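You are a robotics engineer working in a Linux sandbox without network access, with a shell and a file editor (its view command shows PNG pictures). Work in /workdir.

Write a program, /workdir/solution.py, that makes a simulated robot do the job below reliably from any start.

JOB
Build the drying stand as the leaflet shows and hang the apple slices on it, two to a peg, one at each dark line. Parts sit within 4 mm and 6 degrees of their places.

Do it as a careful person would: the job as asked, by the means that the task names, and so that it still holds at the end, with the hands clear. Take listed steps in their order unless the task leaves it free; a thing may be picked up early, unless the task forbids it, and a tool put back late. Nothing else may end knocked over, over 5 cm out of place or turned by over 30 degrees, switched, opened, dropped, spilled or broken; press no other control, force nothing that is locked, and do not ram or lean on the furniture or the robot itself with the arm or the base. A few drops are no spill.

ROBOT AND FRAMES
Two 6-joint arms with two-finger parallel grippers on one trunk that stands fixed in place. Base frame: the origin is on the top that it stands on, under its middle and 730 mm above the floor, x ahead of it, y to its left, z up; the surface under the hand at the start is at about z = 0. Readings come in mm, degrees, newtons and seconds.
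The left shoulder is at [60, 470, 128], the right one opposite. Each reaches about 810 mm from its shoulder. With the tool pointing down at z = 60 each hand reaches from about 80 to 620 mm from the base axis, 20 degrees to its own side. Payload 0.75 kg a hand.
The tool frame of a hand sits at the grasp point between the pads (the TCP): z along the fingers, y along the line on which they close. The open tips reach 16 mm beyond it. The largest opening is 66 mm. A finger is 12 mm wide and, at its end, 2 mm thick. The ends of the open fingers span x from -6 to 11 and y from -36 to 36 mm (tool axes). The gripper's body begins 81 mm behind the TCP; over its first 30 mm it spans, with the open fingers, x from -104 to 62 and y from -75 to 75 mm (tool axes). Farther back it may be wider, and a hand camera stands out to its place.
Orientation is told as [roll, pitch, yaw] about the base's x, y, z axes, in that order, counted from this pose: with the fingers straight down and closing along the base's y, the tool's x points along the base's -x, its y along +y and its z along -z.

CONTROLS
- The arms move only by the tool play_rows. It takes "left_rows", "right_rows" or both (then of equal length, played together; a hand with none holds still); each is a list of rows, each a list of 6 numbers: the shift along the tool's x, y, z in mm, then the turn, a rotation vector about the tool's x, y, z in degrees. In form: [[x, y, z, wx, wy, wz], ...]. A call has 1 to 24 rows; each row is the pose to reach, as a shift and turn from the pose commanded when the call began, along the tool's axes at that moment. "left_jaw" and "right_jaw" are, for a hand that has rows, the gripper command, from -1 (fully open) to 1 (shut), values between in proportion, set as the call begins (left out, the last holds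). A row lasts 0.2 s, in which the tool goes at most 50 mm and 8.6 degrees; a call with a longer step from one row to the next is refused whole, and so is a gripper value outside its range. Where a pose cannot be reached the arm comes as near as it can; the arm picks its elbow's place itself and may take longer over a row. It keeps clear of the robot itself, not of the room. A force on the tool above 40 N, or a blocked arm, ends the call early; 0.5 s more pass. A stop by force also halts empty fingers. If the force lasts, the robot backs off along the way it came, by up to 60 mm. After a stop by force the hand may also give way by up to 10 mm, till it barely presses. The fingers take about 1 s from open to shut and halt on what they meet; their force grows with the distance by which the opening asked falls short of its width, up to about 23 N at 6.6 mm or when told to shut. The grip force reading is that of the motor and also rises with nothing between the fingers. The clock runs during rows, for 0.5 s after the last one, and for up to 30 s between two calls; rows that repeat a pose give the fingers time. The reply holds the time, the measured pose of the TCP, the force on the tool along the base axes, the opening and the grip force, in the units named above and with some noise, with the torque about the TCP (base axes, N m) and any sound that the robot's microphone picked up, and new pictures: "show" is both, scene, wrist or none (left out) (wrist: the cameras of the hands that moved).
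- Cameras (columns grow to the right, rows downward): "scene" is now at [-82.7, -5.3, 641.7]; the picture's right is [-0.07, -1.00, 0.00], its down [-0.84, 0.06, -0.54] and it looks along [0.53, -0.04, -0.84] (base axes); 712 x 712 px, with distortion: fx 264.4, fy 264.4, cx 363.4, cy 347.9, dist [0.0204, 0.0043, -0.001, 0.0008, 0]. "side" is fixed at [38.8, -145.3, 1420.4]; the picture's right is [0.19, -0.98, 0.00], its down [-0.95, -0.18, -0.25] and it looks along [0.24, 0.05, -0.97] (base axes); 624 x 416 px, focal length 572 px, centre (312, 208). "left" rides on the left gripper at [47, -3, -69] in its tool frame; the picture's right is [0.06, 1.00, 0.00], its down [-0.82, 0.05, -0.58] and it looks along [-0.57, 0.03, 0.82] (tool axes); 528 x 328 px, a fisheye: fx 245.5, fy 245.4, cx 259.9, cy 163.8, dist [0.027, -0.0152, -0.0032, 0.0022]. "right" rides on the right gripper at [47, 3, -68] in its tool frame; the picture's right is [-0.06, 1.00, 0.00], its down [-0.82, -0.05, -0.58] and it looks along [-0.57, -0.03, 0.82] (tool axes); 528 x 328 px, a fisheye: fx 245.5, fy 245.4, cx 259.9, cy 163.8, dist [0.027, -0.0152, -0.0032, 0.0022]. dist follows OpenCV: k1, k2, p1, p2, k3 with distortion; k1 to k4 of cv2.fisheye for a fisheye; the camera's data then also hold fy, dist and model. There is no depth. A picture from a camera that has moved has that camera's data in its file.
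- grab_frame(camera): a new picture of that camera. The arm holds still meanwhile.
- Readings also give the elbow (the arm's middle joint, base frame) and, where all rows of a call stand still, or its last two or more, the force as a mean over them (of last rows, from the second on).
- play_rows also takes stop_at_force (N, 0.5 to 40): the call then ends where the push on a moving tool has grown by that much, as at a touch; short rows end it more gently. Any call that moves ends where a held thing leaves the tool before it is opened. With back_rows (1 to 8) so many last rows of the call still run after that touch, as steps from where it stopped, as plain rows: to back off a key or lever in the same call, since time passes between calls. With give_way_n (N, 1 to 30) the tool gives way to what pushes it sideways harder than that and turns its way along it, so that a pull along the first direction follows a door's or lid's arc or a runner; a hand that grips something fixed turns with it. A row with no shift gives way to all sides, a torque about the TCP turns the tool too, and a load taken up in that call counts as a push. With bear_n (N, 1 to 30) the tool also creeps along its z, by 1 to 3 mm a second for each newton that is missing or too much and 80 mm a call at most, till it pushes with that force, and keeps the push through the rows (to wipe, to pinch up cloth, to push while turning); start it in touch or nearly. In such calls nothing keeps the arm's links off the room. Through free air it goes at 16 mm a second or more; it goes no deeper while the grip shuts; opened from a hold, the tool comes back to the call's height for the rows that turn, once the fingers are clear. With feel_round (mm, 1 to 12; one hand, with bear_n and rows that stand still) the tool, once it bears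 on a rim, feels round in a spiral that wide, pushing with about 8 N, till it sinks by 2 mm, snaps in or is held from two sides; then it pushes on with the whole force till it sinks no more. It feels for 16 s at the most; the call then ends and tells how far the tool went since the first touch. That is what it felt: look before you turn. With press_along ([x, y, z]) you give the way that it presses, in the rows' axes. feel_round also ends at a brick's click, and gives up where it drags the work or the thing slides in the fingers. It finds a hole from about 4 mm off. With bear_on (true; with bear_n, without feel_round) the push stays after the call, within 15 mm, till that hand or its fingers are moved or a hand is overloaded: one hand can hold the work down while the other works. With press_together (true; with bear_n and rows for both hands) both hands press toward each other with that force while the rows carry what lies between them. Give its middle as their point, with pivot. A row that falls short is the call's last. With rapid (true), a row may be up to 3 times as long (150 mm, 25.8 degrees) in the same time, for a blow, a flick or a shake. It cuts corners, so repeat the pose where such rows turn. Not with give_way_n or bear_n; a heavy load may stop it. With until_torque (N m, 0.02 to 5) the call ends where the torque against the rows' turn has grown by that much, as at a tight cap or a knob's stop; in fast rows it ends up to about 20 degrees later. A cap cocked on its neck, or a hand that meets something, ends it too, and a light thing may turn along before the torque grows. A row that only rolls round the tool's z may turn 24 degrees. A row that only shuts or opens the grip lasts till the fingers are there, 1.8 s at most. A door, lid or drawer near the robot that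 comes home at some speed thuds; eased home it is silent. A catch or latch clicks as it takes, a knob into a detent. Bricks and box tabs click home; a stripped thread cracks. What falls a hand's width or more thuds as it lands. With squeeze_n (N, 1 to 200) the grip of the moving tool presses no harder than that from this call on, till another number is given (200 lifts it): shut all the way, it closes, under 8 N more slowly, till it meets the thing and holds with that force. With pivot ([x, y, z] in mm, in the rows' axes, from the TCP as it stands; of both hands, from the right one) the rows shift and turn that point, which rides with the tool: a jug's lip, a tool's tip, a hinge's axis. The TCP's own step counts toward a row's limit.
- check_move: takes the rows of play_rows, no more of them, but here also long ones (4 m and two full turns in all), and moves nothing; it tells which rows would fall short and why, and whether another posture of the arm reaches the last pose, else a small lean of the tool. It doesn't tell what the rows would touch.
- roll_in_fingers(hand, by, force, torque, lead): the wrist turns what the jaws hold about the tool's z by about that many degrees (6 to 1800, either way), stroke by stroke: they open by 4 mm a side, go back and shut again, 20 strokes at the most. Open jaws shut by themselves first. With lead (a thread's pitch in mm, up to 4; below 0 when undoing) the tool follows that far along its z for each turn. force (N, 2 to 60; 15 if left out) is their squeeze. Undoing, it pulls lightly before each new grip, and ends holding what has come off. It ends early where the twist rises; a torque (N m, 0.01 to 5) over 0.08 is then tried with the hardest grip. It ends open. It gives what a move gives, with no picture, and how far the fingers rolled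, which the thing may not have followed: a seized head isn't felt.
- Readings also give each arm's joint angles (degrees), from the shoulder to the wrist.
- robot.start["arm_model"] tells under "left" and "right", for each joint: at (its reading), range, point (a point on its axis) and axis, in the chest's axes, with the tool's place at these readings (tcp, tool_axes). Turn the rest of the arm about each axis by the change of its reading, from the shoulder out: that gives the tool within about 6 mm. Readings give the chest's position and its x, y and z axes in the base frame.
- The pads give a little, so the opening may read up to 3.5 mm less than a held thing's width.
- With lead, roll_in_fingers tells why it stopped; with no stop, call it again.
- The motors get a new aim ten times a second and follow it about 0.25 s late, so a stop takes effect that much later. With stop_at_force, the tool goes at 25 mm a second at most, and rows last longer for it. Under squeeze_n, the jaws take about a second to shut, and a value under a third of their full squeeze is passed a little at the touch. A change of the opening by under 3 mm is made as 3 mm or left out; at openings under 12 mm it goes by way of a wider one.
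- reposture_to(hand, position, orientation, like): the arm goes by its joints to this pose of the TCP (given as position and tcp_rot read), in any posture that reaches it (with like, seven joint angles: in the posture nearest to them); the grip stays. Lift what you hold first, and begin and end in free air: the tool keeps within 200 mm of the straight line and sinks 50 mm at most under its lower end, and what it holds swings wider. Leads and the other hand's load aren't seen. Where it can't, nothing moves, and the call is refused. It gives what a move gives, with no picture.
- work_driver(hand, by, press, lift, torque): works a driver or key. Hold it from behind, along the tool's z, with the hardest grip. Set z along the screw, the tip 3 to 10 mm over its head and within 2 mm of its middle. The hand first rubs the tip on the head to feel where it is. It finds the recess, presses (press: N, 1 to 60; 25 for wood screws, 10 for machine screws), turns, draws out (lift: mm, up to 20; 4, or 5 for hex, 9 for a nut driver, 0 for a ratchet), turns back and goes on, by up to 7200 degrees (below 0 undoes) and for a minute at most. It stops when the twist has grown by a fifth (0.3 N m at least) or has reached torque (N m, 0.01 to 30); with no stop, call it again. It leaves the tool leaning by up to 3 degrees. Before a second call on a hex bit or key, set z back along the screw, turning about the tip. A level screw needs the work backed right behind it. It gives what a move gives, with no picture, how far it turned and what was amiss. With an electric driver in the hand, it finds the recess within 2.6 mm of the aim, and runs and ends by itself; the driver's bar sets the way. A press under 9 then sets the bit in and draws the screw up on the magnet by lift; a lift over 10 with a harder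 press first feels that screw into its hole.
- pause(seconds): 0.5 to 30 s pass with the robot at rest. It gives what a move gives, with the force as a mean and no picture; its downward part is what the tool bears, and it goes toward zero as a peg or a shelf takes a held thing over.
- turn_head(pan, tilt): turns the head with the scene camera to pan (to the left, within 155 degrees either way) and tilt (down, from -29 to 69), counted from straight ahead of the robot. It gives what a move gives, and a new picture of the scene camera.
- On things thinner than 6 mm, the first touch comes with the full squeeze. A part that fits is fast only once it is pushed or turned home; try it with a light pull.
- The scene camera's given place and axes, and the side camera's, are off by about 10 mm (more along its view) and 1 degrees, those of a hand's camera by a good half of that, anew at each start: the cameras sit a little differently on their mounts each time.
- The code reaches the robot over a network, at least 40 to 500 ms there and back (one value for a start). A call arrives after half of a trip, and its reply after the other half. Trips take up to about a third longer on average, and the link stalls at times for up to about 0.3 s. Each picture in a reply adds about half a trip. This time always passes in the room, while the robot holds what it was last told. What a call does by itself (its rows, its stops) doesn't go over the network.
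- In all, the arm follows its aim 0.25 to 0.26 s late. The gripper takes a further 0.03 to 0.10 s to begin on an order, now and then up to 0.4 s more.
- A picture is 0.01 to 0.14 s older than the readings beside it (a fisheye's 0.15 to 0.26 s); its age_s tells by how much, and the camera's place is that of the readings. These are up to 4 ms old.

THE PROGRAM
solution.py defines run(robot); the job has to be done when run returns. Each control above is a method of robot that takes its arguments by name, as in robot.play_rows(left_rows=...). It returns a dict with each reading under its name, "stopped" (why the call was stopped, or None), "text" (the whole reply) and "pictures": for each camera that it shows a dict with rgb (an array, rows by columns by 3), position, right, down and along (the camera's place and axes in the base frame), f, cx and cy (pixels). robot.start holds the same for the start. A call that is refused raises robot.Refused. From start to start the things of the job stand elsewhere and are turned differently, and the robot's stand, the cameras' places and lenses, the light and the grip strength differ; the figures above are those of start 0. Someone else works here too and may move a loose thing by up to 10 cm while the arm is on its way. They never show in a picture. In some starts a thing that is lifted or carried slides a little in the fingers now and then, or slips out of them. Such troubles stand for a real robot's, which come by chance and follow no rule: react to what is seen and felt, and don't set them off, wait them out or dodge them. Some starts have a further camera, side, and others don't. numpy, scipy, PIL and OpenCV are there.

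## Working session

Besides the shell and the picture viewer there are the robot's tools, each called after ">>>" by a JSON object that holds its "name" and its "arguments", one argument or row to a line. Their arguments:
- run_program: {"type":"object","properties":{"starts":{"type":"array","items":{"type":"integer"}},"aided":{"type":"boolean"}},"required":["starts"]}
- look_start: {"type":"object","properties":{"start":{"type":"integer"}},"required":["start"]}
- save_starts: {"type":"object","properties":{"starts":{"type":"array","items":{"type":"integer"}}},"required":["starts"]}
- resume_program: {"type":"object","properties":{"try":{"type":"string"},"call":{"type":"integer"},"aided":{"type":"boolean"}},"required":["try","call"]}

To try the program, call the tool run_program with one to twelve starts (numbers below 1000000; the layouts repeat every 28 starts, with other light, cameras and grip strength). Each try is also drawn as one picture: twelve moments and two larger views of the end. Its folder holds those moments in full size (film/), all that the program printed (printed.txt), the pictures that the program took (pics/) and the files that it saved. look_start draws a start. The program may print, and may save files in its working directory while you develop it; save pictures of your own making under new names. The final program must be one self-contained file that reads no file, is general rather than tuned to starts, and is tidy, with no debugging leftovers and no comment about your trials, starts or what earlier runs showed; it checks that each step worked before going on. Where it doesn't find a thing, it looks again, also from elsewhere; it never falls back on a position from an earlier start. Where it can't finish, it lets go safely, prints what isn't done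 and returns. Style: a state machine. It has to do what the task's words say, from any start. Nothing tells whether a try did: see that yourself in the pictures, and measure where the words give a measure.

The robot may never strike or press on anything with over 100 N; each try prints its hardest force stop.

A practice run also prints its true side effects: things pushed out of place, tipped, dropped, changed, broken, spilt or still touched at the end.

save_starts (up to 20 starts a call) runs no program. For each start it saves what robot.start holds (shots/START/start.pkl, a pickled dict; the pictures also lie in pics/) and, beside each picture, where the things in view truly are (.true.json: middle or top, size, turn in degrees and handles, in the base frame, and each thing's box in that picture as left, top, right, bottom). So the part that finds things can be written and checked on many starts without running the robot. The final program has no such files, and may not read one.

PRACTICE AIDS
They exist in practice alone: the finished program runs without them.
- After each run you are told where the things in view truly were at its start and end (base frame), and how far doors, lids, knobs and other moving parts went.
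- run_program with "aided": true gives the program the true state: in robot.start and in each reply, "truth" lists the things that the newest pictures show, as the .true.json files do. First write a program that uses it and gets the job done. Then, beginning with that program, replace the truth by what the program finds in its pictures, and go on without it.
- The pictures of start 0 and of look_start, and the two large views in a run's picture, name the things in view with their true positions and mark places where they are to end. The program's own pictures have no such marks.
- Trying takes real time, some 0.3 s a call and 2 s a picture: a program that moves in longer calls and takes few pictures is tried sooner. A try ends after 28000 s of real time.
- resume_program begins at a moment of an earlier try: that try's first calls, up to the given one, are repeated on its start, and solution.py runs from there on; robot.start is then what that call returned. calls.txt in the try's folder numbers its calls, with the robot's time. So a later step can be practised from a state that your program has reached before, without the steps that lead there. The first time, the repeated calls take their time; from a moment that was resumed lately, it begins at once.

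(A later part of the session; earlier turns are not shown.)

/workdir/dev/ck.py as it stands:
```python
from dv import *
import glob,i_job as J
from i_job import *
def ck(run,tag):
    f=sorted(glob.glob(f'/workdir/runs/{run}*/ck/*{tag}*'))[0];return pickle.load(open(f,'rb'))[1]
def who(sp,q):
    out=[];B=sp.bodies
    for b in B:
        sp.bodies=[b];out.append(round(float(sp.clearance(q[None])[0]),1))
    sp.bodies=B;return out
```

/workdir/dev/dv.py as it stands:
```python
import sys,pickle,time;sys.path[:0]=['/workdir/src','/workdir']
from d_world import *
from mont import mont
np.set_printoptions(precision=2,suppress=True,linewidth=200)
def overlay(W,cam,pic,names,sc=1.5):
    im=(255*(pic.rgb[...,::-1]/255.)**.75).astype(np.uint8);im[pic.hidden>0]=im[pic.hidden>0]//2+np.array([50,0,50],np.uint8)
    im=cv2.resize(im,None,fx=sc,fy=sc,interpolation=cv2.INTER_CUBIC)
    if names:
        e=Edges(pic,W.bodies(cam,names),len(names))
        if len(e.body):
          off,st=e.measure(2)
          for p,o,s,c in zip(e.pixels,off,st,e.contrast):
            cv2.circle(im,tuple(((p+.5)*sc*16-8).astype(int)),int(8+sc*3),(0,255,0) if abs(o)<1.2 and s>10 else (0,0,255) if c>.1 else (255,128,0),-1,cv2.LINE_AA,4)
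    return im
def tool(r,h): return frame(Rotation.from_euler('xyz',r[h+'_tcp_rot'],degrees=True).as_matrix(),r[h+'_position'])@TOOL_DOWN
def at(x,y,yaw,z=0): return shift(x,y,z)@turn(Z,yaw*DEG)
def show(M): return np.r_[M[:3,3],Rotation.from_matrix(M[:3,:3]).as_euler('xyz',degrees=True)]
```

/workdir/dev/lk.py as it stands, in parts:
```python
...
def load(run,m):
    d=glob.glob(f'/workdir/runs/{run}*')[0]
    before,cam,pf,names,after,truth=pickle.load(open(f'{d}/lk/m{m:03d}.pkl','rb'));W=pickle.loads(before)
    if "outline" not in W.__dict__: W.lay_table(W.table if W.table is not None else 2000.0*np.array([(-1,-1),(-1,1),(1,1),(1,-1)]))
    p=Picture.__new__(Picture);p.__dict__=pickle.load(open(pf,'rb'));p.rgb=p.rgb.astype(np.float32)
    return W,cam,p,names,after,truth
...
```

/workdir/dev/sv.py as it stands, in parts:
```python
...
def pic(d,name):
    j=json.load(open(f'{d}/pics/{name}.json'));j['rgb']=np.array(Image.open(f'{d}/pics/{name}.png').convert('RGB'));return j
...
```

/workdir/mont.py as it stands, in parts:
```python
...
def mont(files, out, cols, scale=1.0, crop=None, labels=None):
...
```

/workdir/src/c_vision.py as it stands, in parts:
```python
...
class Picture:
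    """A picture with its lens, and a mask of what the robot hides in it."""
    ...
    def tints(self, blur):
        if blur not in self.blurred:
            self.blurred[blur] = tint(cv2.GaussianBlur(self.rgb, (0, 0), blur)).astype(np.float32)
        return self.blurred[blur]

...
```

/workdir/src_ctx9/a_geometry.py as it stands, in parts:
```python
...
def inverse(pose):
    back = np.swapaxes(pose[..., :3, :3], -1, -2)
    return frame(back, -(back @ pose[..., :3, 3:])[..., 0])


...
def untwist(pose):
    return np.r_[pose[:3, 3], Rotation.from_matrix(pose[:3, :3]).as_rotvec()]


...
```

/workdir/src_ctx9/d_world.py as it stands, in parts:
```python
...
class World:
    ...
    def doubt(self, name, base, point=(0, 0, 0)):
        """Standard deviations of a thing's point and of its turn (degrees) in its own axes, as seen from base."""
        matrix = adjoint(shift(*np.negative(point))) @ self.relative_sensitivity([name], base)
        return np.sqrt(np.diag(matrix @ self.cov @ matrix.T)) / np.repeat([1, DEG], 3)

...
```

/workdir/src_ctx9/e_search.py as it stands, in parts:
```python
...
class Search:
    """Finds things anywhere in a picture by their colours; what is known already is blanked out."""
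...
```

View /workdir/v/a.png

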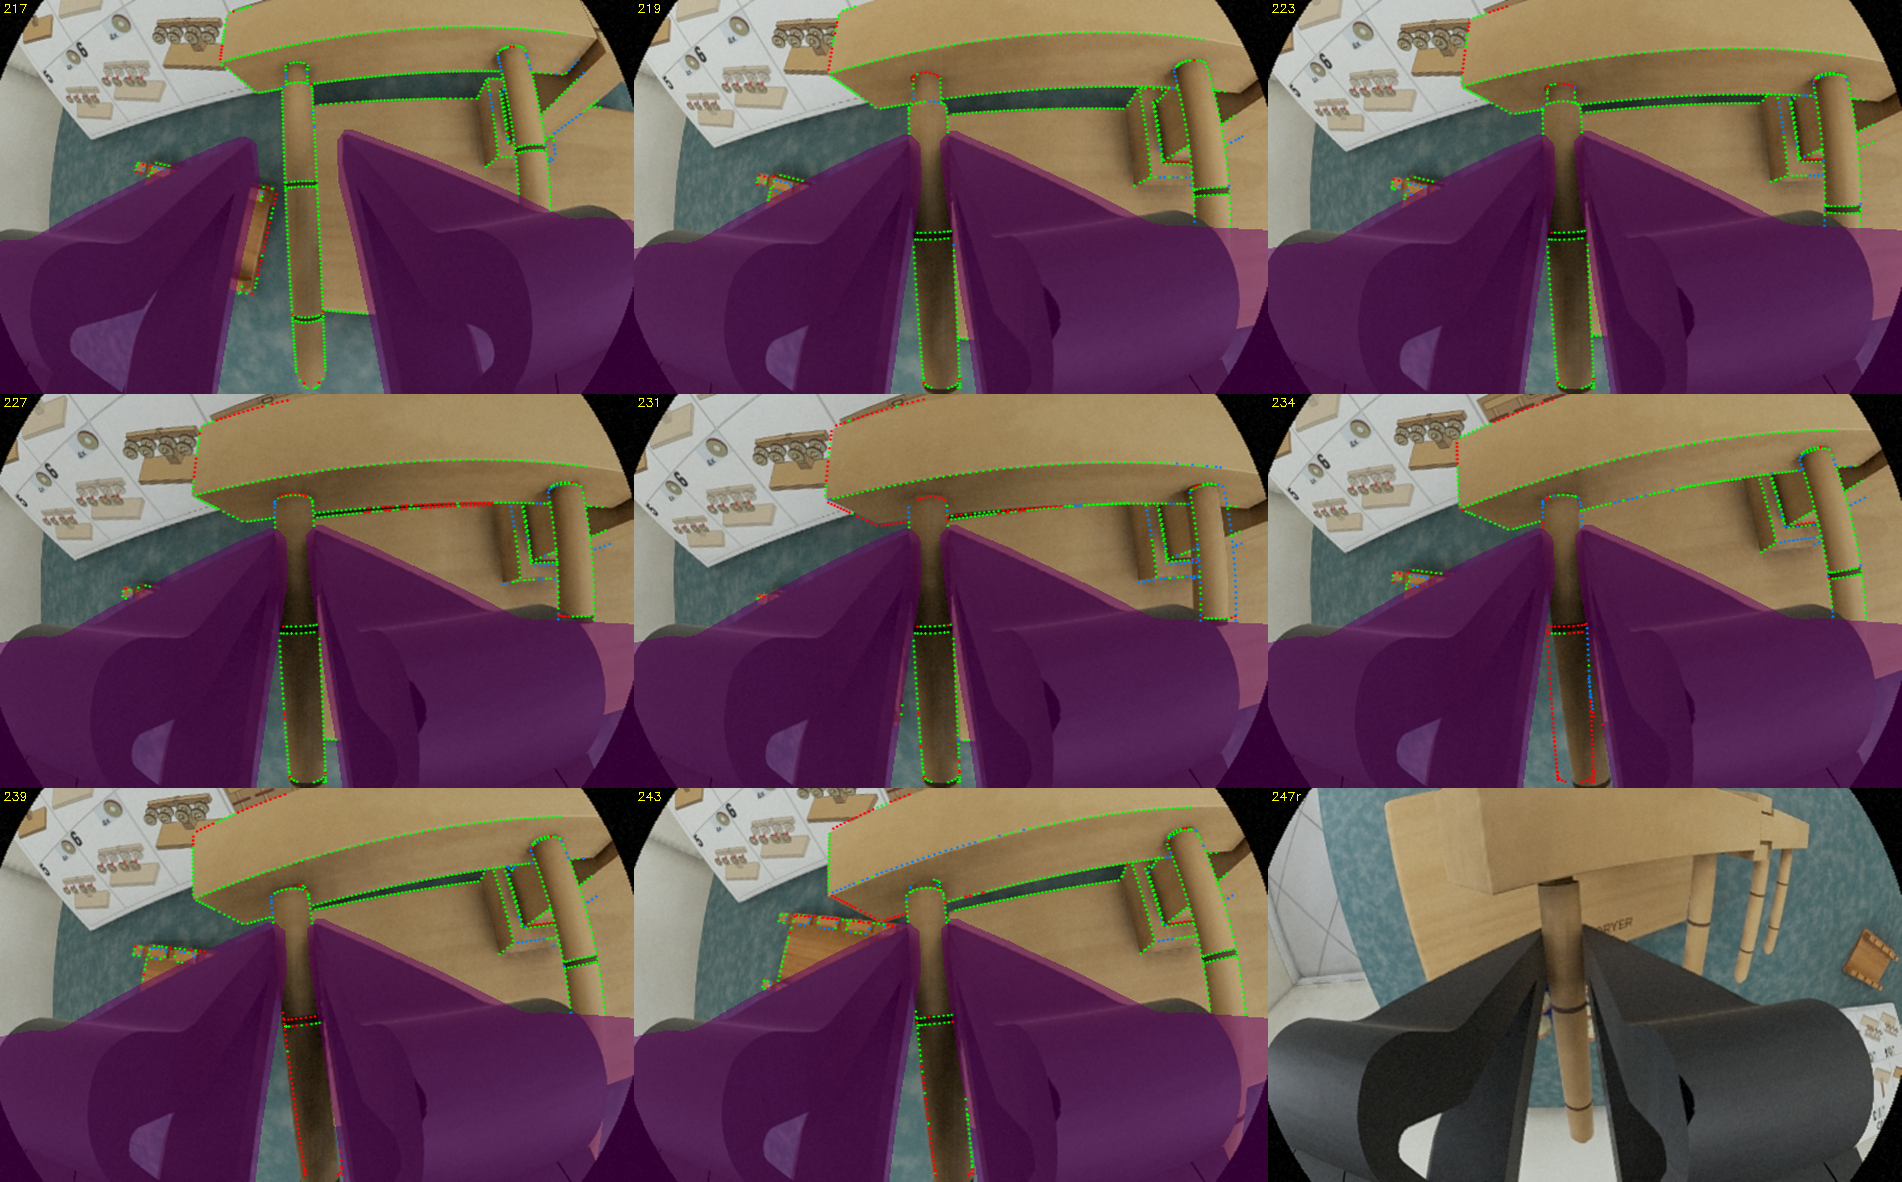

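View /workdir/runs/030_start112/pics/006_scene.png

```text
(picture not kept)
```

```bash
cd /workdir; python dev/sm.py 030_start88 030_start89 030_start90 030_start91 030_start92 030_start94 030_start95 030_start96 030_start97 030_start98 | grep -E "^#|!!|WITHDRAW|ADJUST|SEEK|CHECK|PUT_DOWN" | cut -c1-250; cat runs/030_start112/pics/006_scene.json; cat dev/sv.py | head -40
```

```text
# 030_start88
   !! Trouble in BRING: the foot is not where it should be <m73 c39 l mast:0.81>
    RECOVERL PUT_DOWN SEEK
c302 h1 R lp20,22, WITHDRAW43, lp15,p8,p0, [ 0.2 -0.5 -0. 1.4 -0. 0.2] INSPECT
c628 o3 R lt22, [ 0.5 -0.5 -0. -0.4 0. -0.2] INSPECT CHECK [ 0.1 -3. -0.1 3.1 0. 0.9] [ 0.1 -3. -0.2 2.9 -0. 1.6] [ 0.2 -3. -0.1 3.4 0. 1.4] CHECK [ 1.4 -13. 0.1 0.3 -0. -1.4] [ 0.1 -13.1 -0.2 0.1 0. -0.1] [ 0.7 -13.7 -0. -0.8 0. -0.3]
c680 ADJUST i2 14,t [ 0.6 -1.1 0.2 0.3 -0. 1. ] CHECK [-0.2 -1.2 -0.5 -1. 0. -5.8] [-0.2 -1.1 -0.7 -1.3 0. -5.5] [-0.3 -1. -0.4 -1.2 0. -5.8]
c709 ADJUST i4  INSPECT CHECK [-0. -3. -0.1 3.3 0. 1.3] [ 0.1 -3.3 -0. 2.8 -0. 1.9] [ 0.3 -3.2 -0.1 3.1 -0. 1.8] CHECK [-0.1 -1.5 -0.6 -1.4 0. -5.5] [-0.1 -1.3 -0.5 -1.1 0. -5.7] [-0.1 -1.2 -0.6 -1.3 0. -5.6]
c728 ADJUST i4 
   !! undone []
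# 030_start89
   !! Trouble in PICK: the right arm was stopped: stopped in row 9 (right hand): the held thing left the tool; the commanded pose is now the measured one
    RECOVER SEEK
   !! Trouble in PICK: the bar is not where it should be <m138 c89 r bar:0.00>
    RECOVER SEEK
c102 f R lp19,p11,9,p4,4,p4,4, [-0.9 0. 5.9 0.4 1.6 -0.6] CHECK [ 0.1 0.1 0.1 0.2 0.2 -0.2]
   !! undone []
# 030_start90
c215 h4 L>R lp16,p9,p0, [-0.2 -0.4 0. 1.2 -0. -0.5] INSPECT CHECK [ 0. -2.7 -0.1 1.8 -0. 0.2] [-0. -3.6 -0. 1.6 0. 0.1] [ 0. -3.5 -0. 1.7 0. 0.2]
c286 ADJUST h1 4,p0, [ 0.1 -0.4 0. 1.4 -0. 1.6] INSPECT
c542 o2 R lt23, [-0.4 -0. -0.1 -0.8 0. 0. ] INSPECT CHECK [-1.1 3.4 -0.4 0.8 0. -1.3] [-1.2 3.2 -0.5 0.6 0. -0.7] [-0.9 2.5 -0.2 -0.7 0. -1. ]
   !! undone []
# 030_start91
c491 o2 R lt24, [ 0. -0.6 -0. -1. 0. 0.7] INSPECT CHECK [ 0.1 -1. -0.1 2.6 -0. 1.9] CHECK [-0.1 -1.8 -0.1 3.1 0. -1.8] [-0.2 -1.4 -0.1 3.1 0. -1.4] CHECK [-0.9 0.2 -0.1 -0.2 0. 0.1] [-0.5 0.1 -0.2 -0.3 0. 0.1]
   !! undone []
# 030_start92
   !! Trouble in BRING: the right arm finds no free way
   !! undone []
# 030_start94
c22 s R lp30,30,p30,31, WITHDRAW58, lp31,31,p30,30, WITHDRAW53, lp31,30,p29,29, WITHDRAW57, lp29,27,p26,26, WITHDRAW55, lp24,p22,21,p20,20, WITHDRAW unseen<m178 c153 r mast:0.11> CHECK unseen<m185 c156 r mast:0.00> unseen<m192 c158 r mast:0.02> unsee
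   !! Trouble in PICK: the fingers missed the mast
    RECOVER SEEK
c206 s R lp31,31,p31,31, WITHDRAW55, lp
   !! Trouble in PUSH: the foot is not where it should be <m475 c254 r mast:0.83>
    RECOVER WITHDRAW59, lp28,21,p15,12,p11,6,p
   !! Trouble in PUSH: the foot is not where it should be <m505 c288 r mast:0.93>
    RECOVER WITHDRAW [ 0.1 -0.1 -1.6 -0.2 0.2 1.3]
   !! undone []
# 030_start95
   !! Trouble in BRING: the right arm finds no free way
   !! Trouble in BRING: the right arm finds no free way
    RECOVERR lt23, [ 0.1 -0.4 -0. -0.6 0. 0.4] INSPECT CHECK [-0.5 -0.4 -0.1 0. -0. 0.1] [ 0.4 0.2 -0.1 0.6 0. 0.6] CHECK [ 0.6 1.9 -0.3 0.1 0. -0.1] [ 0.9 2.2 -0.2 0.7 0. -0.1] CHECK [ 0.7 -1.2 -0.4 0.1 -0. 2.4] [-0.3 -1. -0.1 -0.5 0. 1.8] [ 0.1 -0.
   !! undone []
# 030_start96
c206 h4 L>R lp22,22, WITHDRAW44, lp16,p9,p1,p0, [ 0.1 -0.6 0. 1.3 -0. 0.9] INSPECT
c351 i4 R lt69, [-0.5 -3.5 -0.1 0. 0. 1.2] CHECK [-1.2 -3.3 -0.1 0.2 -0. 1.3] [-0.4 -3.6 -0.4 0.1 0. 1.2] [-0.7 -3.5 -0.3 -0. -0. 1.2]
c391 ADJUST i4 4,t [ 0.3 -1. -0.1 -0.2 0. -0.2]
c444 o3 R lt22, [ 0.6 -0.8 -0.1 0.8 -0. -5.3] CHECK [-0.3 -0.4 -1.1 -3.8 0. -2.5]
c547 o2 R lt22, [ 0.2 0.5 -0. -0.9 0. 0.2] INSPECT CHECK [ 0. -1.5 -0. 2.9 -0. 1.2] [ 0.2 -1.3 -0.1 2.3 -0. 1.7] CHECK [-0.1 -2. -0.2 2.8 0. 0.5]
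   !! undone []
# 030_start97
c530 o3 R lt24, [ 0.1 1.7 -0. 0.2 0. 0.3] INSPECT CHECK [ 0. -2.3 -0.1 3.6 0. -1.1] [ 0.1 -1. -0. 2.9 -0. -0.6] [ 0.2 -0.5 -0. 2.8 0. -0.7] CHECK [ 0.5 2.1 -0.2 -1.6 -0. 0.2] [ 0.7 2.1 0.1 -1.1 -0. 0.1] [ 0.3 1.9 -0.3 -1.7 0. 0.3] CHECK [ 1. -0.1 -0.
   !! undone []
# 030_start98
c224 h1 L>R lp22,22,p22,22, WITHDRAW41, lp15,p21,22,p21,21, WITHDRAW41, lp16,p9,p2,p1, [ 0.1 -0.7 -0. 2.6 0. 0.1] INSPECT CHECK [-0.2 -0.3 0.1 2.1 0. -0.5]
c559 o3 R lt22, [-0.4 0.2 -0.2 -0.3 0. -0.5] INSPECT CHECK [-0. -1.8 -0.1 3.2 0. -2. ] CHECK [ 0.3 -2.9 -0.1 3.9 -0. 0. ] [ 0.2 -2.4 -0.1 3.2 -0. 0.8] [ 0.3 -2.4 -0.1 2.9 -0. 0.5] CHECK [ 0.4 -0.7 -0.4 0. 0. 0.8] CHECK [ 0.8 0.7 -0.1 -0.3 0. 0. ]
   !! undone []
{"position": [-89.9, 0.0, 634.9], "right": [0.0011, -1.0, 0.0], "down": [-0.8903, -0.001, -0.4554], "along": [0.4554, 0.0005, -0.8903], "f": 292.9, "cx": 363.4, "cy": 347.9, "fy": 292.8, "dist": [0.0204, 0.0043, -0.001, 0.0008, 0], "model": "radial", "age_s": 0.032}"""offline replay of a survey: python sv.py RUN..."""
from ck import *
import json
from PIL import Image
def pic(d,name):
    j=json.load(open(f'{d}/pics/{name}.json'));j['rgb']=np.array(Image.open(f'{d}/pics/{name}.png').convert('RGB'));return j
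class Fake:
    Refused=KeyError
    def __init__(s,p): s.p=p
    def grab_frame(s,camera): return {'pictures':{camera:s.p}}
def survey(d,verbose=True):
    j=pickle.load(open(sorted(glob.glob(d+'/ck/*SURVEY*'))[0],'rb'))[1]
    names=sorted(f.split('/')[-1][:-4] for f in glob.glob(d+'/pics/*scene.png'))
    j.body.robot=Fake(pic(d,names[2]));j.survey();return j,Picture(j.body.robot.p)
if __name__=='__main__':
    ims=[];m0=World.match
    for run in sys.argv[1:]:
        d=glob.glob(f'/workdir/runs/{run}*')[0]
        def match(W,cam,p,names,*a):
            if names==['foot']: ims.append(overlay(W,cam,p,names,1.5)[250:800,380:1068])
            s=m0(W,cam,p,names,*a)
            if names==['foot']: ims.append(overlay(W,cam,p,names,1.5)[250:800,380:1068]);print(s,show(W.pose('foot')))
            return s
        World.match=match
        survey(d)
    mont(ims,'/workdir/v/a.png',4,0.6)
```

```bash
cd /workdir/dev; cat > t84.py <<'EOF'
from sv import *
PAL=np.array([(0,110,110),(230,180,100),(110,70,30),(200,90,0),(255,255,150),(255,0,0),(0,0,255),(255,255,255),(0,0,0)],np.uint8)
def first(d):
    names=sorted(f.split('/')[-1][:-4] for f in glob.glob(d+'/pics/*scene.png'));return Picture(pic(d,names[2]))
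if __name__=='__main__':
  ims=[]
  for d in sorted(glob.glob('/workdir/runs/0[23][5-90]_*')):
    if not glob.glob(d+'/ck/*SURVEY*'): continue
    try: p=first(d)
    except Exception: continue
    t=p.tints(0.6);table=np.linalg.norm((t-TINTS[TABLE])[...,:2],axis=-1)<0.15
    print(d[-12:],'%.2f'%table.mean(),np.median(t[table],0).round(2),'true',np.median(t[430:480,220:320].reshape(-1,3),0).round(2),'wall',np.median(t[40:100,400:560].reshape(-1,3),0).round(2))
  p=first('/workdir/runs/030_start112');s=Search(p,p.pose);mont([PAL[s.colours]],'/workdir/v/a.png',1,1)
EOF
python t84.py
```

```text
s/020_start0 0.21 [-0.3   0.    0.03] true [-0.31 -0.    0.05] wall [-0.03 -0.07  0.32]
s/020_start1 0.20 [-0.31 -0.01 -0.01] true [-0.3  -0.02  0.01] wall [-0.03 -0.09  0.31]
/020_start12 0.25 [-0.27 -0.01 -0.01] true [-0.3  -0.01 -0.02] wall [-0.   -0.09  0.29]
s/020_start4 0.36 [-0.25 -0.04 -0.04] true [-0.26 -0.05 -0.04] wall [ 0.02 -0.1   0.28]
/025_start58 0.31 [-0.31  0.   -0.03] true [-0.33 -0.01 -0.03] wall [-0.04 -0.08  0.27]
/025_start61 0.37 [-0.29 -0.   -0.  ] true [-0.28 -0.01  0.01] wall [-0.02 -0.06  0.3 ]
/027_start65 0.23 [-0.28 -0.03  0.  ] true [-0.27 -0.04  0.01] wall [-0.01 -0.09  0.33]
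/027_start66 0.22 [-0.29 -0.03  0.02] true [-0.29 -0.03  0.03] wall [-0.02 -0.09  0.32]
/027_start67 0.35 [-0.29 -0.02  0.  ] true [-0.3  -0.02  0.01] wall [-0.02 -0.09  0.31]
/027_start68 0.32 [-0.26 -0.    0.01] true [-0.29 -0.01 -0.  ] wall [ 0.01 -0.08  0.3 ]
/027_start69 0.28 [-0.26 -0.03 -0.03] true [-0.27 -0.03 -0.02] wall [ 0.01 -0.1   0.29]
/027_start70 0.32 [-0.31  0.01 -0.02] true [-0.32  0.   -0.01] wall [-0.03 -0.06  0.3 ]
/027_start71 0.25 [-0.29  0.02 -0.  ] true [-0.29  0.02 -0.  ] wall [-0.01 -0.05  0.31]
/027_start72 0.42 [-0.29 -0.    0.  ] true [-0.27 -0.02 -0.04] wall [-0.02 -0.08  0.26]
/028_start73 0.29 [-0.29 -0.02 -0.02] true [-0.31 -0.02 -0.02] wall [-0.01 -0.1   0.3 ]
/028_start74 0.22 [-0.27 -0.01  0.05] true [-0.26 -0.01  0.08] wall [ 0.01 -0.09  0.34]
/028_start75 0.23 [-0.3  -0.   -0.02] true [-0.3  -0.01  0.01] wall [-0.03 -0.07  0.28]
/028_start76 0.25 [-0.25 -0.04 -0.05] true [-0.25 -0.04 -0.03] wall [ 0.03 -0.1   0.26]
/028_start77 0.22 [-0.26 -0.02  0.02] true [-0.25 -0.02  0.04] wall [ 0.01 -0.09  0.31]
/028_start78 0.26 [-0.28 -0.02 -0.05] true [-0.28 -0.03 -0.02] wall [-0.   -0.09  0.26]
/028_start79 0.20 [-0.33 -0.02  0.01] true [-0.31 -0.03  0.04] wall [-0.05 -0.09  0.32]
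/028_start80 0.35 [-0.27 -0.03 -0.02] true [-0.29 -0.03 -0.02] wall [-0.   -0.1   0.29]
/028_start81 0.32 [-0.29 -0.03  0.03] true [-0.29 -0.03  0.05] wall [-0.01 -0.09  0.33]
/028_start82 0.19 [-0.31  0.01  0.  ] true [-0.03 -0.01  0.18] wall [-0.02 -0.06  0.29]
/028_start83 0.28 [-0.3  -0.01 -0.01] true [-0.3  -0.02  0.  ] wall [-0.03 -0.09  0.28]
/029_start76 0.25 [-0.25 -0.04 -0.05] true [-0.25 -0.04 -0.03] wall [ 0.03 -0.1   0.26]
/029_start78 0.26 [-0.28 -0.02 -0.05] true [-0.28 -0.03 -0.02] wall [-0.   -0.09  0.26]
/029_start82 0.19 [-0.31  0.01  0.  ] true [-0.03 -0.01  0.18] wall [-0.02 -0.06  0.29]
/029_start83 0.28 [-0.3  -0.01 -0.01] true [-0.3  -0.02  0.  ] wall [-0.03 -0.09  0.28]
/029_start84 0.27 [-0.32 -0.02 -0.06] true [-0.34 -0.03 -0.04] wall [-0.04 -0.09  0.25]
/029_start85 0.19 [-0.29 -0.02  0.02] true [-0.26 -0.03  0.04] wall [-0.02 -0.09  0.34]
/029_start86 0.30 [-0.27 -0.02 -0.05] true [-0.29 -0.03 -0.06] wall [-0.   -0.1   0.25]
/029_start87 0.32 [-0.29 -0.   -0.02] true [-0.29 -0.01 -0.  ] wall [-0.02 -0.07  0.29]
030_start112 0.62 [-0.14  0.01  0.26] true [-0.43  0.06  0.01] wall [-0.13 -0.02  0.3 ]
/030_start88 0.28 [-0.3  0.   0. ] true [-0.3  -0.    0.02] wall [-0.03 -0.07  0.3 ]
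/030_start89 0.31 [-0.29  0.    0.  ] true [-0.3  -0.    0.02] wall [-0.02 -0.07  0.32]
/030_start90 0.25 [-0.35  0.03 -0.02] true [-0.39  0.03 -0.01] wall [-0.1  -0.03  0.28]
/030_start91 0.22 [-0.29 -0.02 -0.  ] true [-0.3  -0.02  0.02] wall [-0.01 -0.09  0.31]
/030_start92 0.23 [-0.25 -0.03 -0.01] true [-0.26 -0.03 -0.01] wall [ 0.03 -0.1   0.29]
/030_start93 0.22 [-0.29 -0.01  0.02] true [-0.28 -0.01  0.04] wall [-0.01 -0.07  0.3 ]
/030_start94 0.23 [-0.27 -0.04  0.01] true [-0.27 -0.04  0.03] wall [ 0.   -0.1   0.31]
/030_start95 0.29 [-0.26 -0.03  0.03] true [-0.27 -0.03  0.03] wall [-0.01 -0.1   0.33]
/030_start96 0.34 [-0.32 -0.   -0.04] true [-0.35 -0.   -0.05] wall [-0.05 -0.07  0.3 ]
/030_start97 0.27 [-0.3  -0.02 -0.01] true [-0.31 -0.02  0.  ] wall [-0.03 -0.08  0.29]
/030_start98 0.30 [-0.31  0.    0.01] true [-0.31  0.    0.03] wall [-0.03 -0.05  0.32]
```

View /workdir/v/a.png

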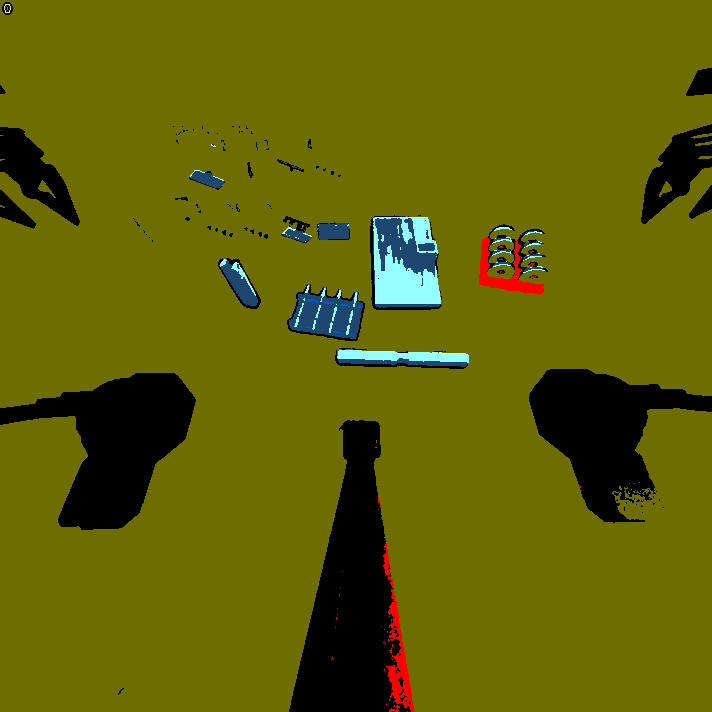

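```bash
cd /workdir; awk '/^== c22 /{p=1} p{print} /== c16[0-9] /{exit}' runs/030_start94/log.txt | cut -c1-150 | grep -v "^      c" | head -130
```

```text
== c22 t62 real52 CHOOSE None None None
== c22 t62 real52 PICK None socket None
   m65 c26 r mast:0.94
   m66 c28 r mast:0.94
   m67 c35 r mast:0.73
   m68 c35 r mast:0.71
   m69 c35 r mast:0.67
== c35 t88 real73 DECIDE mast socket right
== c35 t88 real73 BRING mast socket right
   m70 c40 r foot:0.88
   m71 c40 r mast:0.94
== c40 t109 real93 LINE_UP mast socket right
   m72 c42 r foot:0.82
   m73 c42 r mast:0.93
   m74 c45 r foot:0.74
   m75 c45 r foot:0.78
   m76 c45 r foot:0.78
   m77 c45 r mast:0.88
== c47 t120 real106 PUSH mast socket right
push [-0.1 -0.8 34.5  0.   0.   1.1]
   m78 c49 r foot:0.72
   m79 c49 r foot:0.69
   m80 c49 r foot:0.72
   m81 c49 r mast:0.88
     [-0.3 -0.8 30.4 -1.2 -0.1  1.5] [-2.1, -3.0, 5.2]
   m82 c53 r foot:0.69
   m83 c53 r foot:0.69
   m84 c53 r foot:0.51
   m85 c53 r mast:0.90
     [-0.6 -1.2 30.5 -0.7  0.1  0.3] [2.6, 3.8, -0.8]
== c53 t141 real128 PUSH mast socket right
push [-0.6 -1.2 30.5 -0.7  0.1  0.3]
   m86 c55 r foot:0.77
   m87 c55 r mast:0.91
     [ 0.2 -0.6 30.3  0.  -0.1 -0.6] [-4.5, -5.5, 5.7]
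   m88 c59 r foot:0.80
   m89 c59 r mast:0.93
     [ 0.2 -0.6 30.6 -0.2  0.  -0.1] [3.2, 4.1, 0.6]
== c59 t161 real151 WITHDRAW mast socket right
   m90 c62 r foot:0.96
   m91 c62 r mast:0.93
     [ 1.4  0.7 57.5  0.5  0.2 -0.8] [0.9, 0.3, -4.2]
== c62 t167 real157 LINE_UP mast socket right
   m92 c64 r foot:0.89
   m93 c64 r mast:0.93
   m94 c67 r foot:0.81
   m95 c67 r mast:0.90
== c68 t177 real168 PUSH mast socket right
push [-0.  -2.1 34.9 -0.1 -0.  -0.1]
   m96 c70 r foot:0.61
   m97 c70 r foot:0.61
   m98 c70 r foot:0.61
   m99 c70 r mast:0.88
     [ 0.2 -1.3 30.6 -0.8 -0.5 -0. ] [-2.0, -0.2, 6.8]
   m100 c74 r foot:0.94
   m101 c74 r mast:0.86
     [ 0.2 -1.4 30.6 -0.5  0.2 -0.5] [2.9, 3.1, 1.2]
== c74 t198 real191 PUSH mast socket right
push [ 0.2 -1.4 30.6 -0.5  0.2 -0.5]
   m102 c76 r foot:0.70
   m103 c76 r foot:0.65
   m104 c76 r foot:0.62
   m105 c76 r mast:0.79
     [ 0.1 -0.4 29.9 -0.5 -0.1  0.4] [-0.9, -0.2, 8.8]
   m106 c80 r foot:0.89
   m107 c80 r mast:0.87
     [ 0.1 -0.4 29.7 -0.8  0.4  0.3] [3.6, 4.0, 0.4]
== c80 t218 real215 WITHDRAW mast socket right
   m108 c83 r foot:0.95
   m109 c83 r mast:0.87
     [ 0.1  2.1 53.2  0.5  0.5 -0.5] [0.3, -0.1, -4.3]
== c83 t224 real221 LINE_UP mast socket right
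   m110 c85 r foot:0.94
   m111 c85 r mast:0.89
   m112 c88 r foot:0.70
   m113 c88 r foot:0.70
   m114 c88 r foot:0.70
   m115 c88 r mast:0.87
== c89 t235 real233 PUSH mast socket right
push [-0.3  0.5 35.4 -0.7 -0.1  1.4]
   m116 c91 r foot:0.74
   m117 c91 r foot:0.74
   m118 c91 r foot:0.77
   m119 c91 r mast:0.80
     [-3.6 -1.7 31.4 -2.3  1.5  1.8] [-1.0, 0.3, 7.0]
   m120 c95 r foot:0.69
   m121 c95 r foot:0.69
   m122 c95 r foot:0.69
   m123 c95 r mast:0.72
   m124 c95 r mast:0.77
   m125 c95 r mast:0.74
     [-1.1 -1.3 29.9 -1.5  0.8 -0.4] [3.4, 4.1, -1.0]
== c95 t256 real258 PUSH mast socket right
push [-1.1 -1.3 29.9 -1.5  0.8 -0.4]
   m126 c97 r foot:0.88
   m127 c97 r mast:0.67
   m128 c97 r mast:0.68
   m129 c97 r mast:0.77
     [-0.2  0.1 28.7 -0.7  0.1  0.3] [-0.8, -0.4, 7.2]
   m130 c101 r foot:0.87
   m131 c101 r mast:0.67
   m132 c101 r mast:0.67
   m133 c101 r mast:0.78
     [-0.1  0.2 28.6 -1.5  0.5  0.4] [2.6, 2.0, 0.0]
== c101 t277 real283 WITHDRAW mast socket right
   m134 c104 r foot:0.99
   m135 c104 r mast:0.64
   m136 c104 r mast:0.70
   m137 c104 r mast:0.80
     [-0.5  1.7 56.7 -0.9  0.5  0. ] [0.3, -0.6, -5.4]
== c104 t284 real290 LINE_UP mast socket right
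   m138 c106 r foot:0.99
   m139 c106 r mast:0.63
   m140 c106 r mast:0.77
   m141 c106 r mast:0.78
   m142 c109 r foot:0.92
   m143 c109 r mast:0.70
   m144 c109 r mast:0.79
   m145 c109 r mast:0.91
== c112 t298 real305 PUSH mast socket right
push [ 0.3 -3.2 35.5 -4.  -0.4  0.1]
   m146 c114 r foot:0.92
   m147 c114 r mast:0.80
     [-1.7 -2.  29.4 -6.1 -0.2  1.9] [2.3, 4.5, -1.6]
   m148 c119 r foot:0.80
   m149 c119 r mast:0.86
     [-0.7 -0.2 27.  -0.1  0.8  0.2] [3.7, 4.7, -2.4]
== c119 t324 real332 PUSH mast socket right
push [-0.7 -0.2 27.  -0.1  0.8  0.2]
   m150 c121 r foot:0.79
```

>>> {"name": "save_starts", "arguments": {
  "starts": [5000,5001,5002,5003,5004,5005,5006,5007,5008,5009,5010,5011,5012,5013,5014,5015,5016,5017,5018,5019]
}}

```text
shots/5000: start.pkl, pics/000_scene.true.json, pics/000_right.true.json, pics/000_left.true.json, pics/000_side.true.json
shots/5001: start.pkl, pics/000_scene.true.json, pics/000_right.true.json, pics/000_left.true.json, pics/000_side.true.json
shots/5002: start.pkl, pics/000_scene.true.json, pics/000_right.true.json, pics/000_left.true.json, pics/000_side.true.json
shots/5003: start.pkl, pics/000_scene.true.json, pics/000_right.true.json, pics/000_left.true.json, pics/000_side.true.json
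shots/5004: start.pkl, pics/000_scene.true.json, pics/000_right.true.json, pics/000_left.true.json, pics/000_side.true.json
shots/5005: start.pkl, pics/000_scene.true.json, pics/000_right.true.json, pics/000_left.true.json, pics/000_side.true.json
shots/5006: start.pkl, pics/000_scene.true.json, pics/000_right.true.json, pics/000_left.true.json, pics/000_side.true.json
shots/5007: start.pkl, pics/000_scene.true.json, pics/000_right.true.json, pics/000_left.true.json, pics/000_side.true.json
shots/5008: start.pkl, pics/000_scene.true.json, pics/000_right.true.json, pics/000_left.true.json, pics/000_side.true.json
shots/5009: start.pkl, pics/000_scene.true.json, pics/000_right.true.json, pics/000_left.true.json, pics/000_side.true.json
shots/5010: start.pkl, pics/000_scene.true.json, pics/000_right.true.json, pics/000_left.true.json, pics/000_side.true.json
shots/5011: start.pkl, pics/000_scene.true.json, pics/000_right.true.json, pics/000_left.true.json, pics/000_side.true.json
shots/5012: start.pkl, pics/000_scene.true.json, pics/000_right.true.json, pics/000_left.true.json, pics/000_side.true.json
shots/5013: start.pkl, pics/000_scene.true.json, pics/000_right.true.json, pics/000_left.true.json, pics/000_side.true.json
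shots/5014: start.pkl, pics/000_scene.true.json, pics/000_right.true.json, pics/000_left.true.json, pics/000_side.true.json
shots/5015: start.pkl, pics/000_scene.true.json, pics/000_right.true.json, pics/000_left.true.json, pics/000_side.true.json
shots/5016: start.pkl, pics/000_scene.true.json, pics/000_right.true.json, pics/000_left.true.json, pics/000_side.true.json
shots/5017: start.pkl, pics/000_scene.true.json, pics/000_right.true.json, pics/000_left.true.json, pics/000_side.true.json
shots/5018: start.pkl, pics/000_scene.true.json, pics/000_right.true.json, pics/000_left.true.json, pics/000_side.true.json
shots/5019: start.pkl, pics/000_scene.true.json, pics/000_right.true.json, pics/000_left.true.json, pics/000_side.true.json
```

```bash
cd /workdir/dev; python lk.py 030_start94 1.2 3 66 67 73 81 87 119 149 178 178r
```

```text
Traceback (most recent call last):
  File "/workdir/dev/lk.py", line 14, in <module>
    W,cam,p,names,after,truth=load(run,int(a.rstrip('rnb')))
                              ~~~~^^^^^^^^^^^^^^^^^^^^^^^^^^
  File "/workdir/dev/lk.py", line 6, in load
    before,cam,pf,names,after,truth=pickle.load(open(f'{d}/lk/m{m:03d}.pkl','rb'));W=pickle.loads(before)
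                                                ~~~~^^^^^^^^^^^^^^^^^^^^^^^^^^^^^
FileNotFoundError: [Errno 2] No such file or directory: '/workdir/runs/030_start94/lk/m178.pkl'
```

View /workdir/v/a.png

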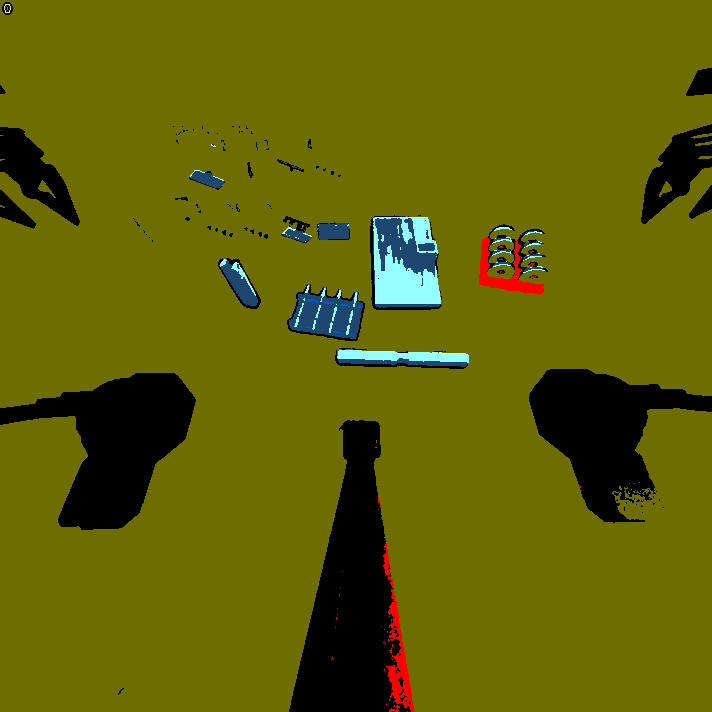

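```bash
cd /workdir/dev; sed -n '/== c119 /,/== c16[0-9] /p' ../runs/030_start94/log.txt | cut -c1-150 | grep -v "^      c" | head -60; python lk.py 030_start94 1.2 3 66 67 73 81 87 119 149 161 172r
```

```text
== c119 t324 real332 PUSH mast socket right
push [-0.7 -0.2 27.  -0.1  0.8  0.2]
   m150 c121 r foot:0.79
   m151 c121 r mast:0.87
     [-0.8  1.3 26.4  1.1  1.   0.1] [-4.6, -8.5, 6.3]
   m152 c125 r foot:0.84
   m153 c125 r mast:0.90
     [-0.6  1.3 25.8  0.4  1.3  0.2] [4.2, 3.2, 0.8]
== c125 t344 real356 WITHDRAW mast socket right
   m154 c128 r foot:1.00
   m155 c128 r mast:0.85
     [-3.1  2.5 55.4  0.8  2.1  0.8] [-0.4, -0.3, -5.1]
== c128 t350 real363 LINE_UP mast socket right
   m156 c130 r foot:0.99
   m157 c130 r mast:0.86
   m158 c133 r foot:0.82
   m159 c133 r mast:0.86
== c135 t363 real375 PUSH mast socket right
push [-0.8  1.8 34.5  0.1  0.3  0. ]
   m160 c137 r foot:0.82
   m161 c137 r mast:0.83
     [ 0.2  2.5 23.7  0.5 -0.2 -0.3] [-0.4, 0.3, 2.6]
== c137 t366 real380 PUSH mast socket right
push [ 0.2  2.5 23.7  0.5 -0.2 -0.3]
   m162 c139 r foot:0.80
   m163 c139 r mast:0.90
     [ 0.   3.1 22.4  0.1  0.   0.4] [-1.6, -0.4, 8.0]
   m164 c143 r foot:0.87
   m165 c143 r mast:0.83
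     [ 0.   3.5 21.2 -0.   0.5  0.5] [3.9, 3.7, 0.5]
== c143 t388 real403 PUSH mast socket right
push [ 0.   3.5 21.2 -0.   0.5  0.5]
   m166 c145 r foot:0.82
   m167 c145 r mast:0.81
     [ 0.2  4.2 20.3  0.8  0.2 -0.3] [-3.1, -6.7, 6.8]
   m168 c149 r foot:0.84
   m169 c149 r mast:0.73
   m170 c149 r mast:0.72
   m171 c149 r mast:0.87
     [ 0.3  4.1 19.7 -0.2  0.4 -0.2] [3.3, 2.1, -0.7]
== c149 t408 real428 WITHDRAW mast socket right
== c149 t408 real428 RELEASE mast socket right
   m172 c153 r foot:0.73 mast:0.23
   m173 c153 r foot:0.75 mast:0.31
   m174 c153 r foot:0.75 mast:0.33
   m175 c153 r mast:0.14
   m176 c153 r mast:0.12
   m177 c153 r mast:0.13
   m178 c153 r mast:0.11
unseen [-0.  0.  0. -0. -0. -0.]
== c153 t416 real436 CHOOSE mast socket None
== c153 t416 real436 CHECK mast socket None
   m179 c156 r foot:0.81 mast:0.05
   m180 c156 r foot:0.80 mast:0.06
   m181 c156 r foot:0.88 mast:0.00
   m182 c156 r mast:0.00
   m183 c156 r mast:0.00
   m184 c156 r mast:0.00
   m185 c156 r mast:0.00
unseen [-0.  0.  0.  0. -0.  0.]
```

View /workdir/v/a.png

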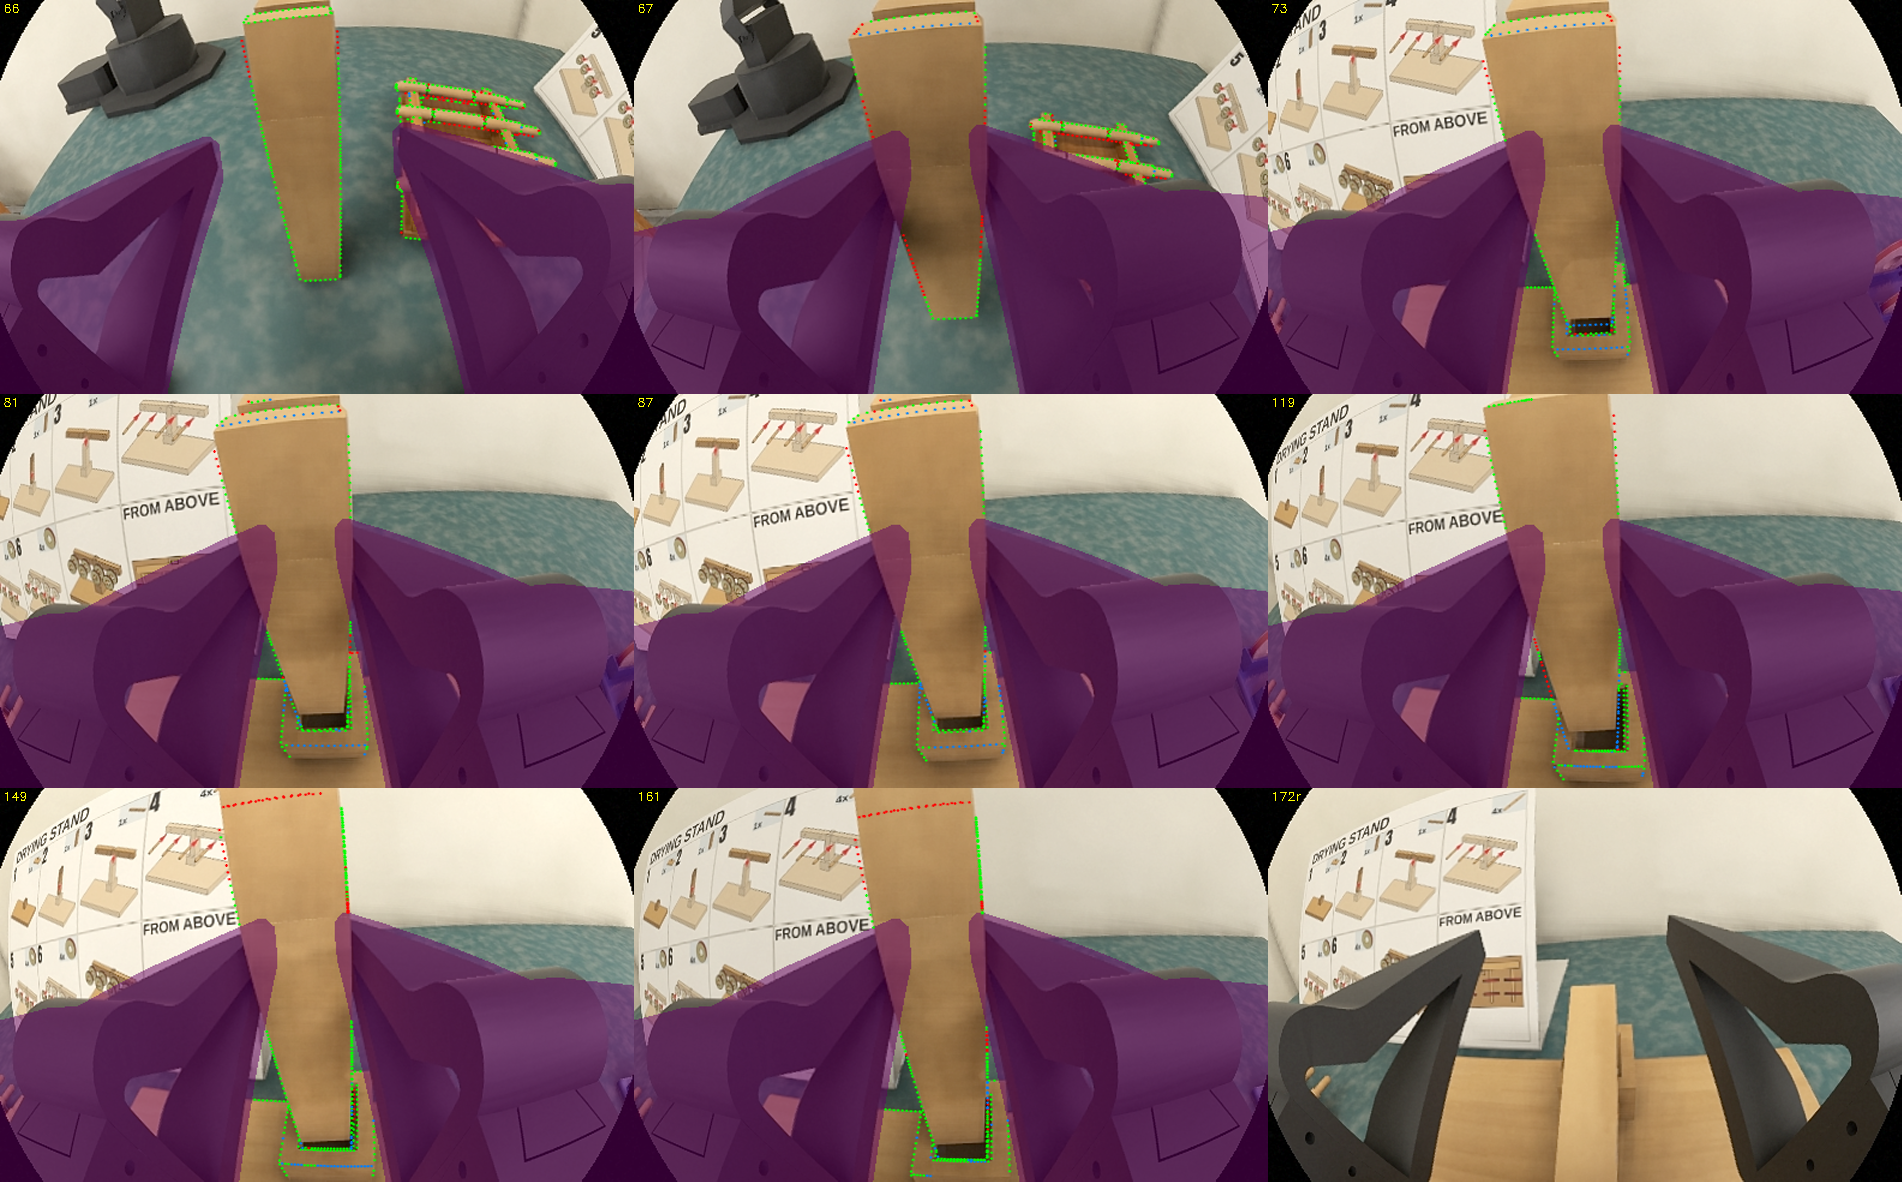

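```bash
cd /workdir/dev; python lk.py 030_start94 2.6 5 crop=165,0,320,328 67b 67 69 71 77; python - <<'EOF'
from lk import *
for m in(66,67,68,69,71,73,77,81,87,91,119,149,161):
    W,cam,p,names,after,_=load('030_start94',m)
    f=lambda s:(untwist(s)/np.repeat([1,DEG],3)).round(1)
    b=W.seat['mast'];a=after['s']['mast']
    if m==67: s0=b
    if m>66: print(m,f(inverse(s0)@b),f(inverse(s0)@a),f(inverse(W.seat[cam])@after['s'][cam]),W.opening['right'])
print(s0.round(2),W.seat[cam].round(2),W.doubt(cam,'right'))
EOF
```

```text
67 [0. 0. 0. 0. 0. 0.] [ 0.9  0.2 -1.7  1.3 -0.4 -0.2] [ 0.  0. -0.  0. -0.  0.] 23.1
68 [0. 0. 0. 0. 0. 0.] [ 1.   0.1 -1.7  1.3 -0.4 -0.2] [ 0.  0. -0.  0. -0.  0.] 23.1
69 [0. 0. 0. 0. 0. 0.] [ 1.1  0.1 -1.7  1.3 -0.4 -0. ] [ 0.  0. -0.  0. -0.  0.] 23.1
71 [ 0.9  0.2 -1.7  1.3 -0.4 -0.2] [ 0.2  4.  -1.5  2.4 -0.1 -0.4] [-0.  0.  0.  0.  0. -0.] 23.1
73 [ 0.2  4.  -1.5  2.4 -0.1 -0.4] [ 0.1  4.  -1.5  2.3 -0.  -0.7] [-0.  0.  0. -0. -0. -0.] 23.1
77 [ 0.1  4.  -1.5  2.3 -0.1 -0.7] [-0.2  6.8 -1.6  3.5  0.1 -0.9] [-0.  0.  0. -0.  0. -0.] 23.1
81 [-0.2  6.8 -1.6  3.5  0.1 -0.8] [-1.3 10.5 -1.5  5.4  0.7 -1.2] [-0.  0.  0. -0.  0. -0.] 23.1
87 [-1.5  9.5 -1.3  4.8  0.8 -1. ] [-2.2 11.2 -0.8  5.8  1.2 -0.9] [ 0. -0.  0. -0. -0.  0.] 23.1
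91 [-2.5 11.7 -0.4  6.1  1.4 -0.7] [-2.2 10.6 -0.4  5.6  1.2 -0.8] [ 0.  0. -0.  0. -0.  0.] 23.1
119 [-3.6 18.1  0.4  9.3  1.8 -2.3] [-1.7 23.3  1.6 12.2  0.9 -2.8] [ 0.  0. -0. -0. -0.  0.] 23.1
149 [-2.9 25.5  0.3 13.4  1.5 -5. ] [-3.2 26.8  0.6 14.2  1.7 -4.7] [-0. -0. -0. -0.  0. -0.] 23.1
161 [-3.2 31.3 -0.4 16.1  1.8 -4.5] [-3.8 31.4 -0.8 16.   2.1 -4.7] [ 0.  0.  0.  0. -0.  0.] 23.1
[[ -0.    -0.26   0.97 -91.76]
 [ -1.     0.     0.     0.  ]
 [ -0.    -0.97  -0.26  32.59]
 [  0.     0.     0.     1.  ]] [[ -0.08  -0.82  -0.57  44.78]
 [  1.    -0.06  -0.05   5.8 ]
 [  0.    -0.58   0.82 -71.52]
 [  0.     0.     0.     1.  ]] [0.16 0.07 0.06 0.05 0.09 0.06]
```

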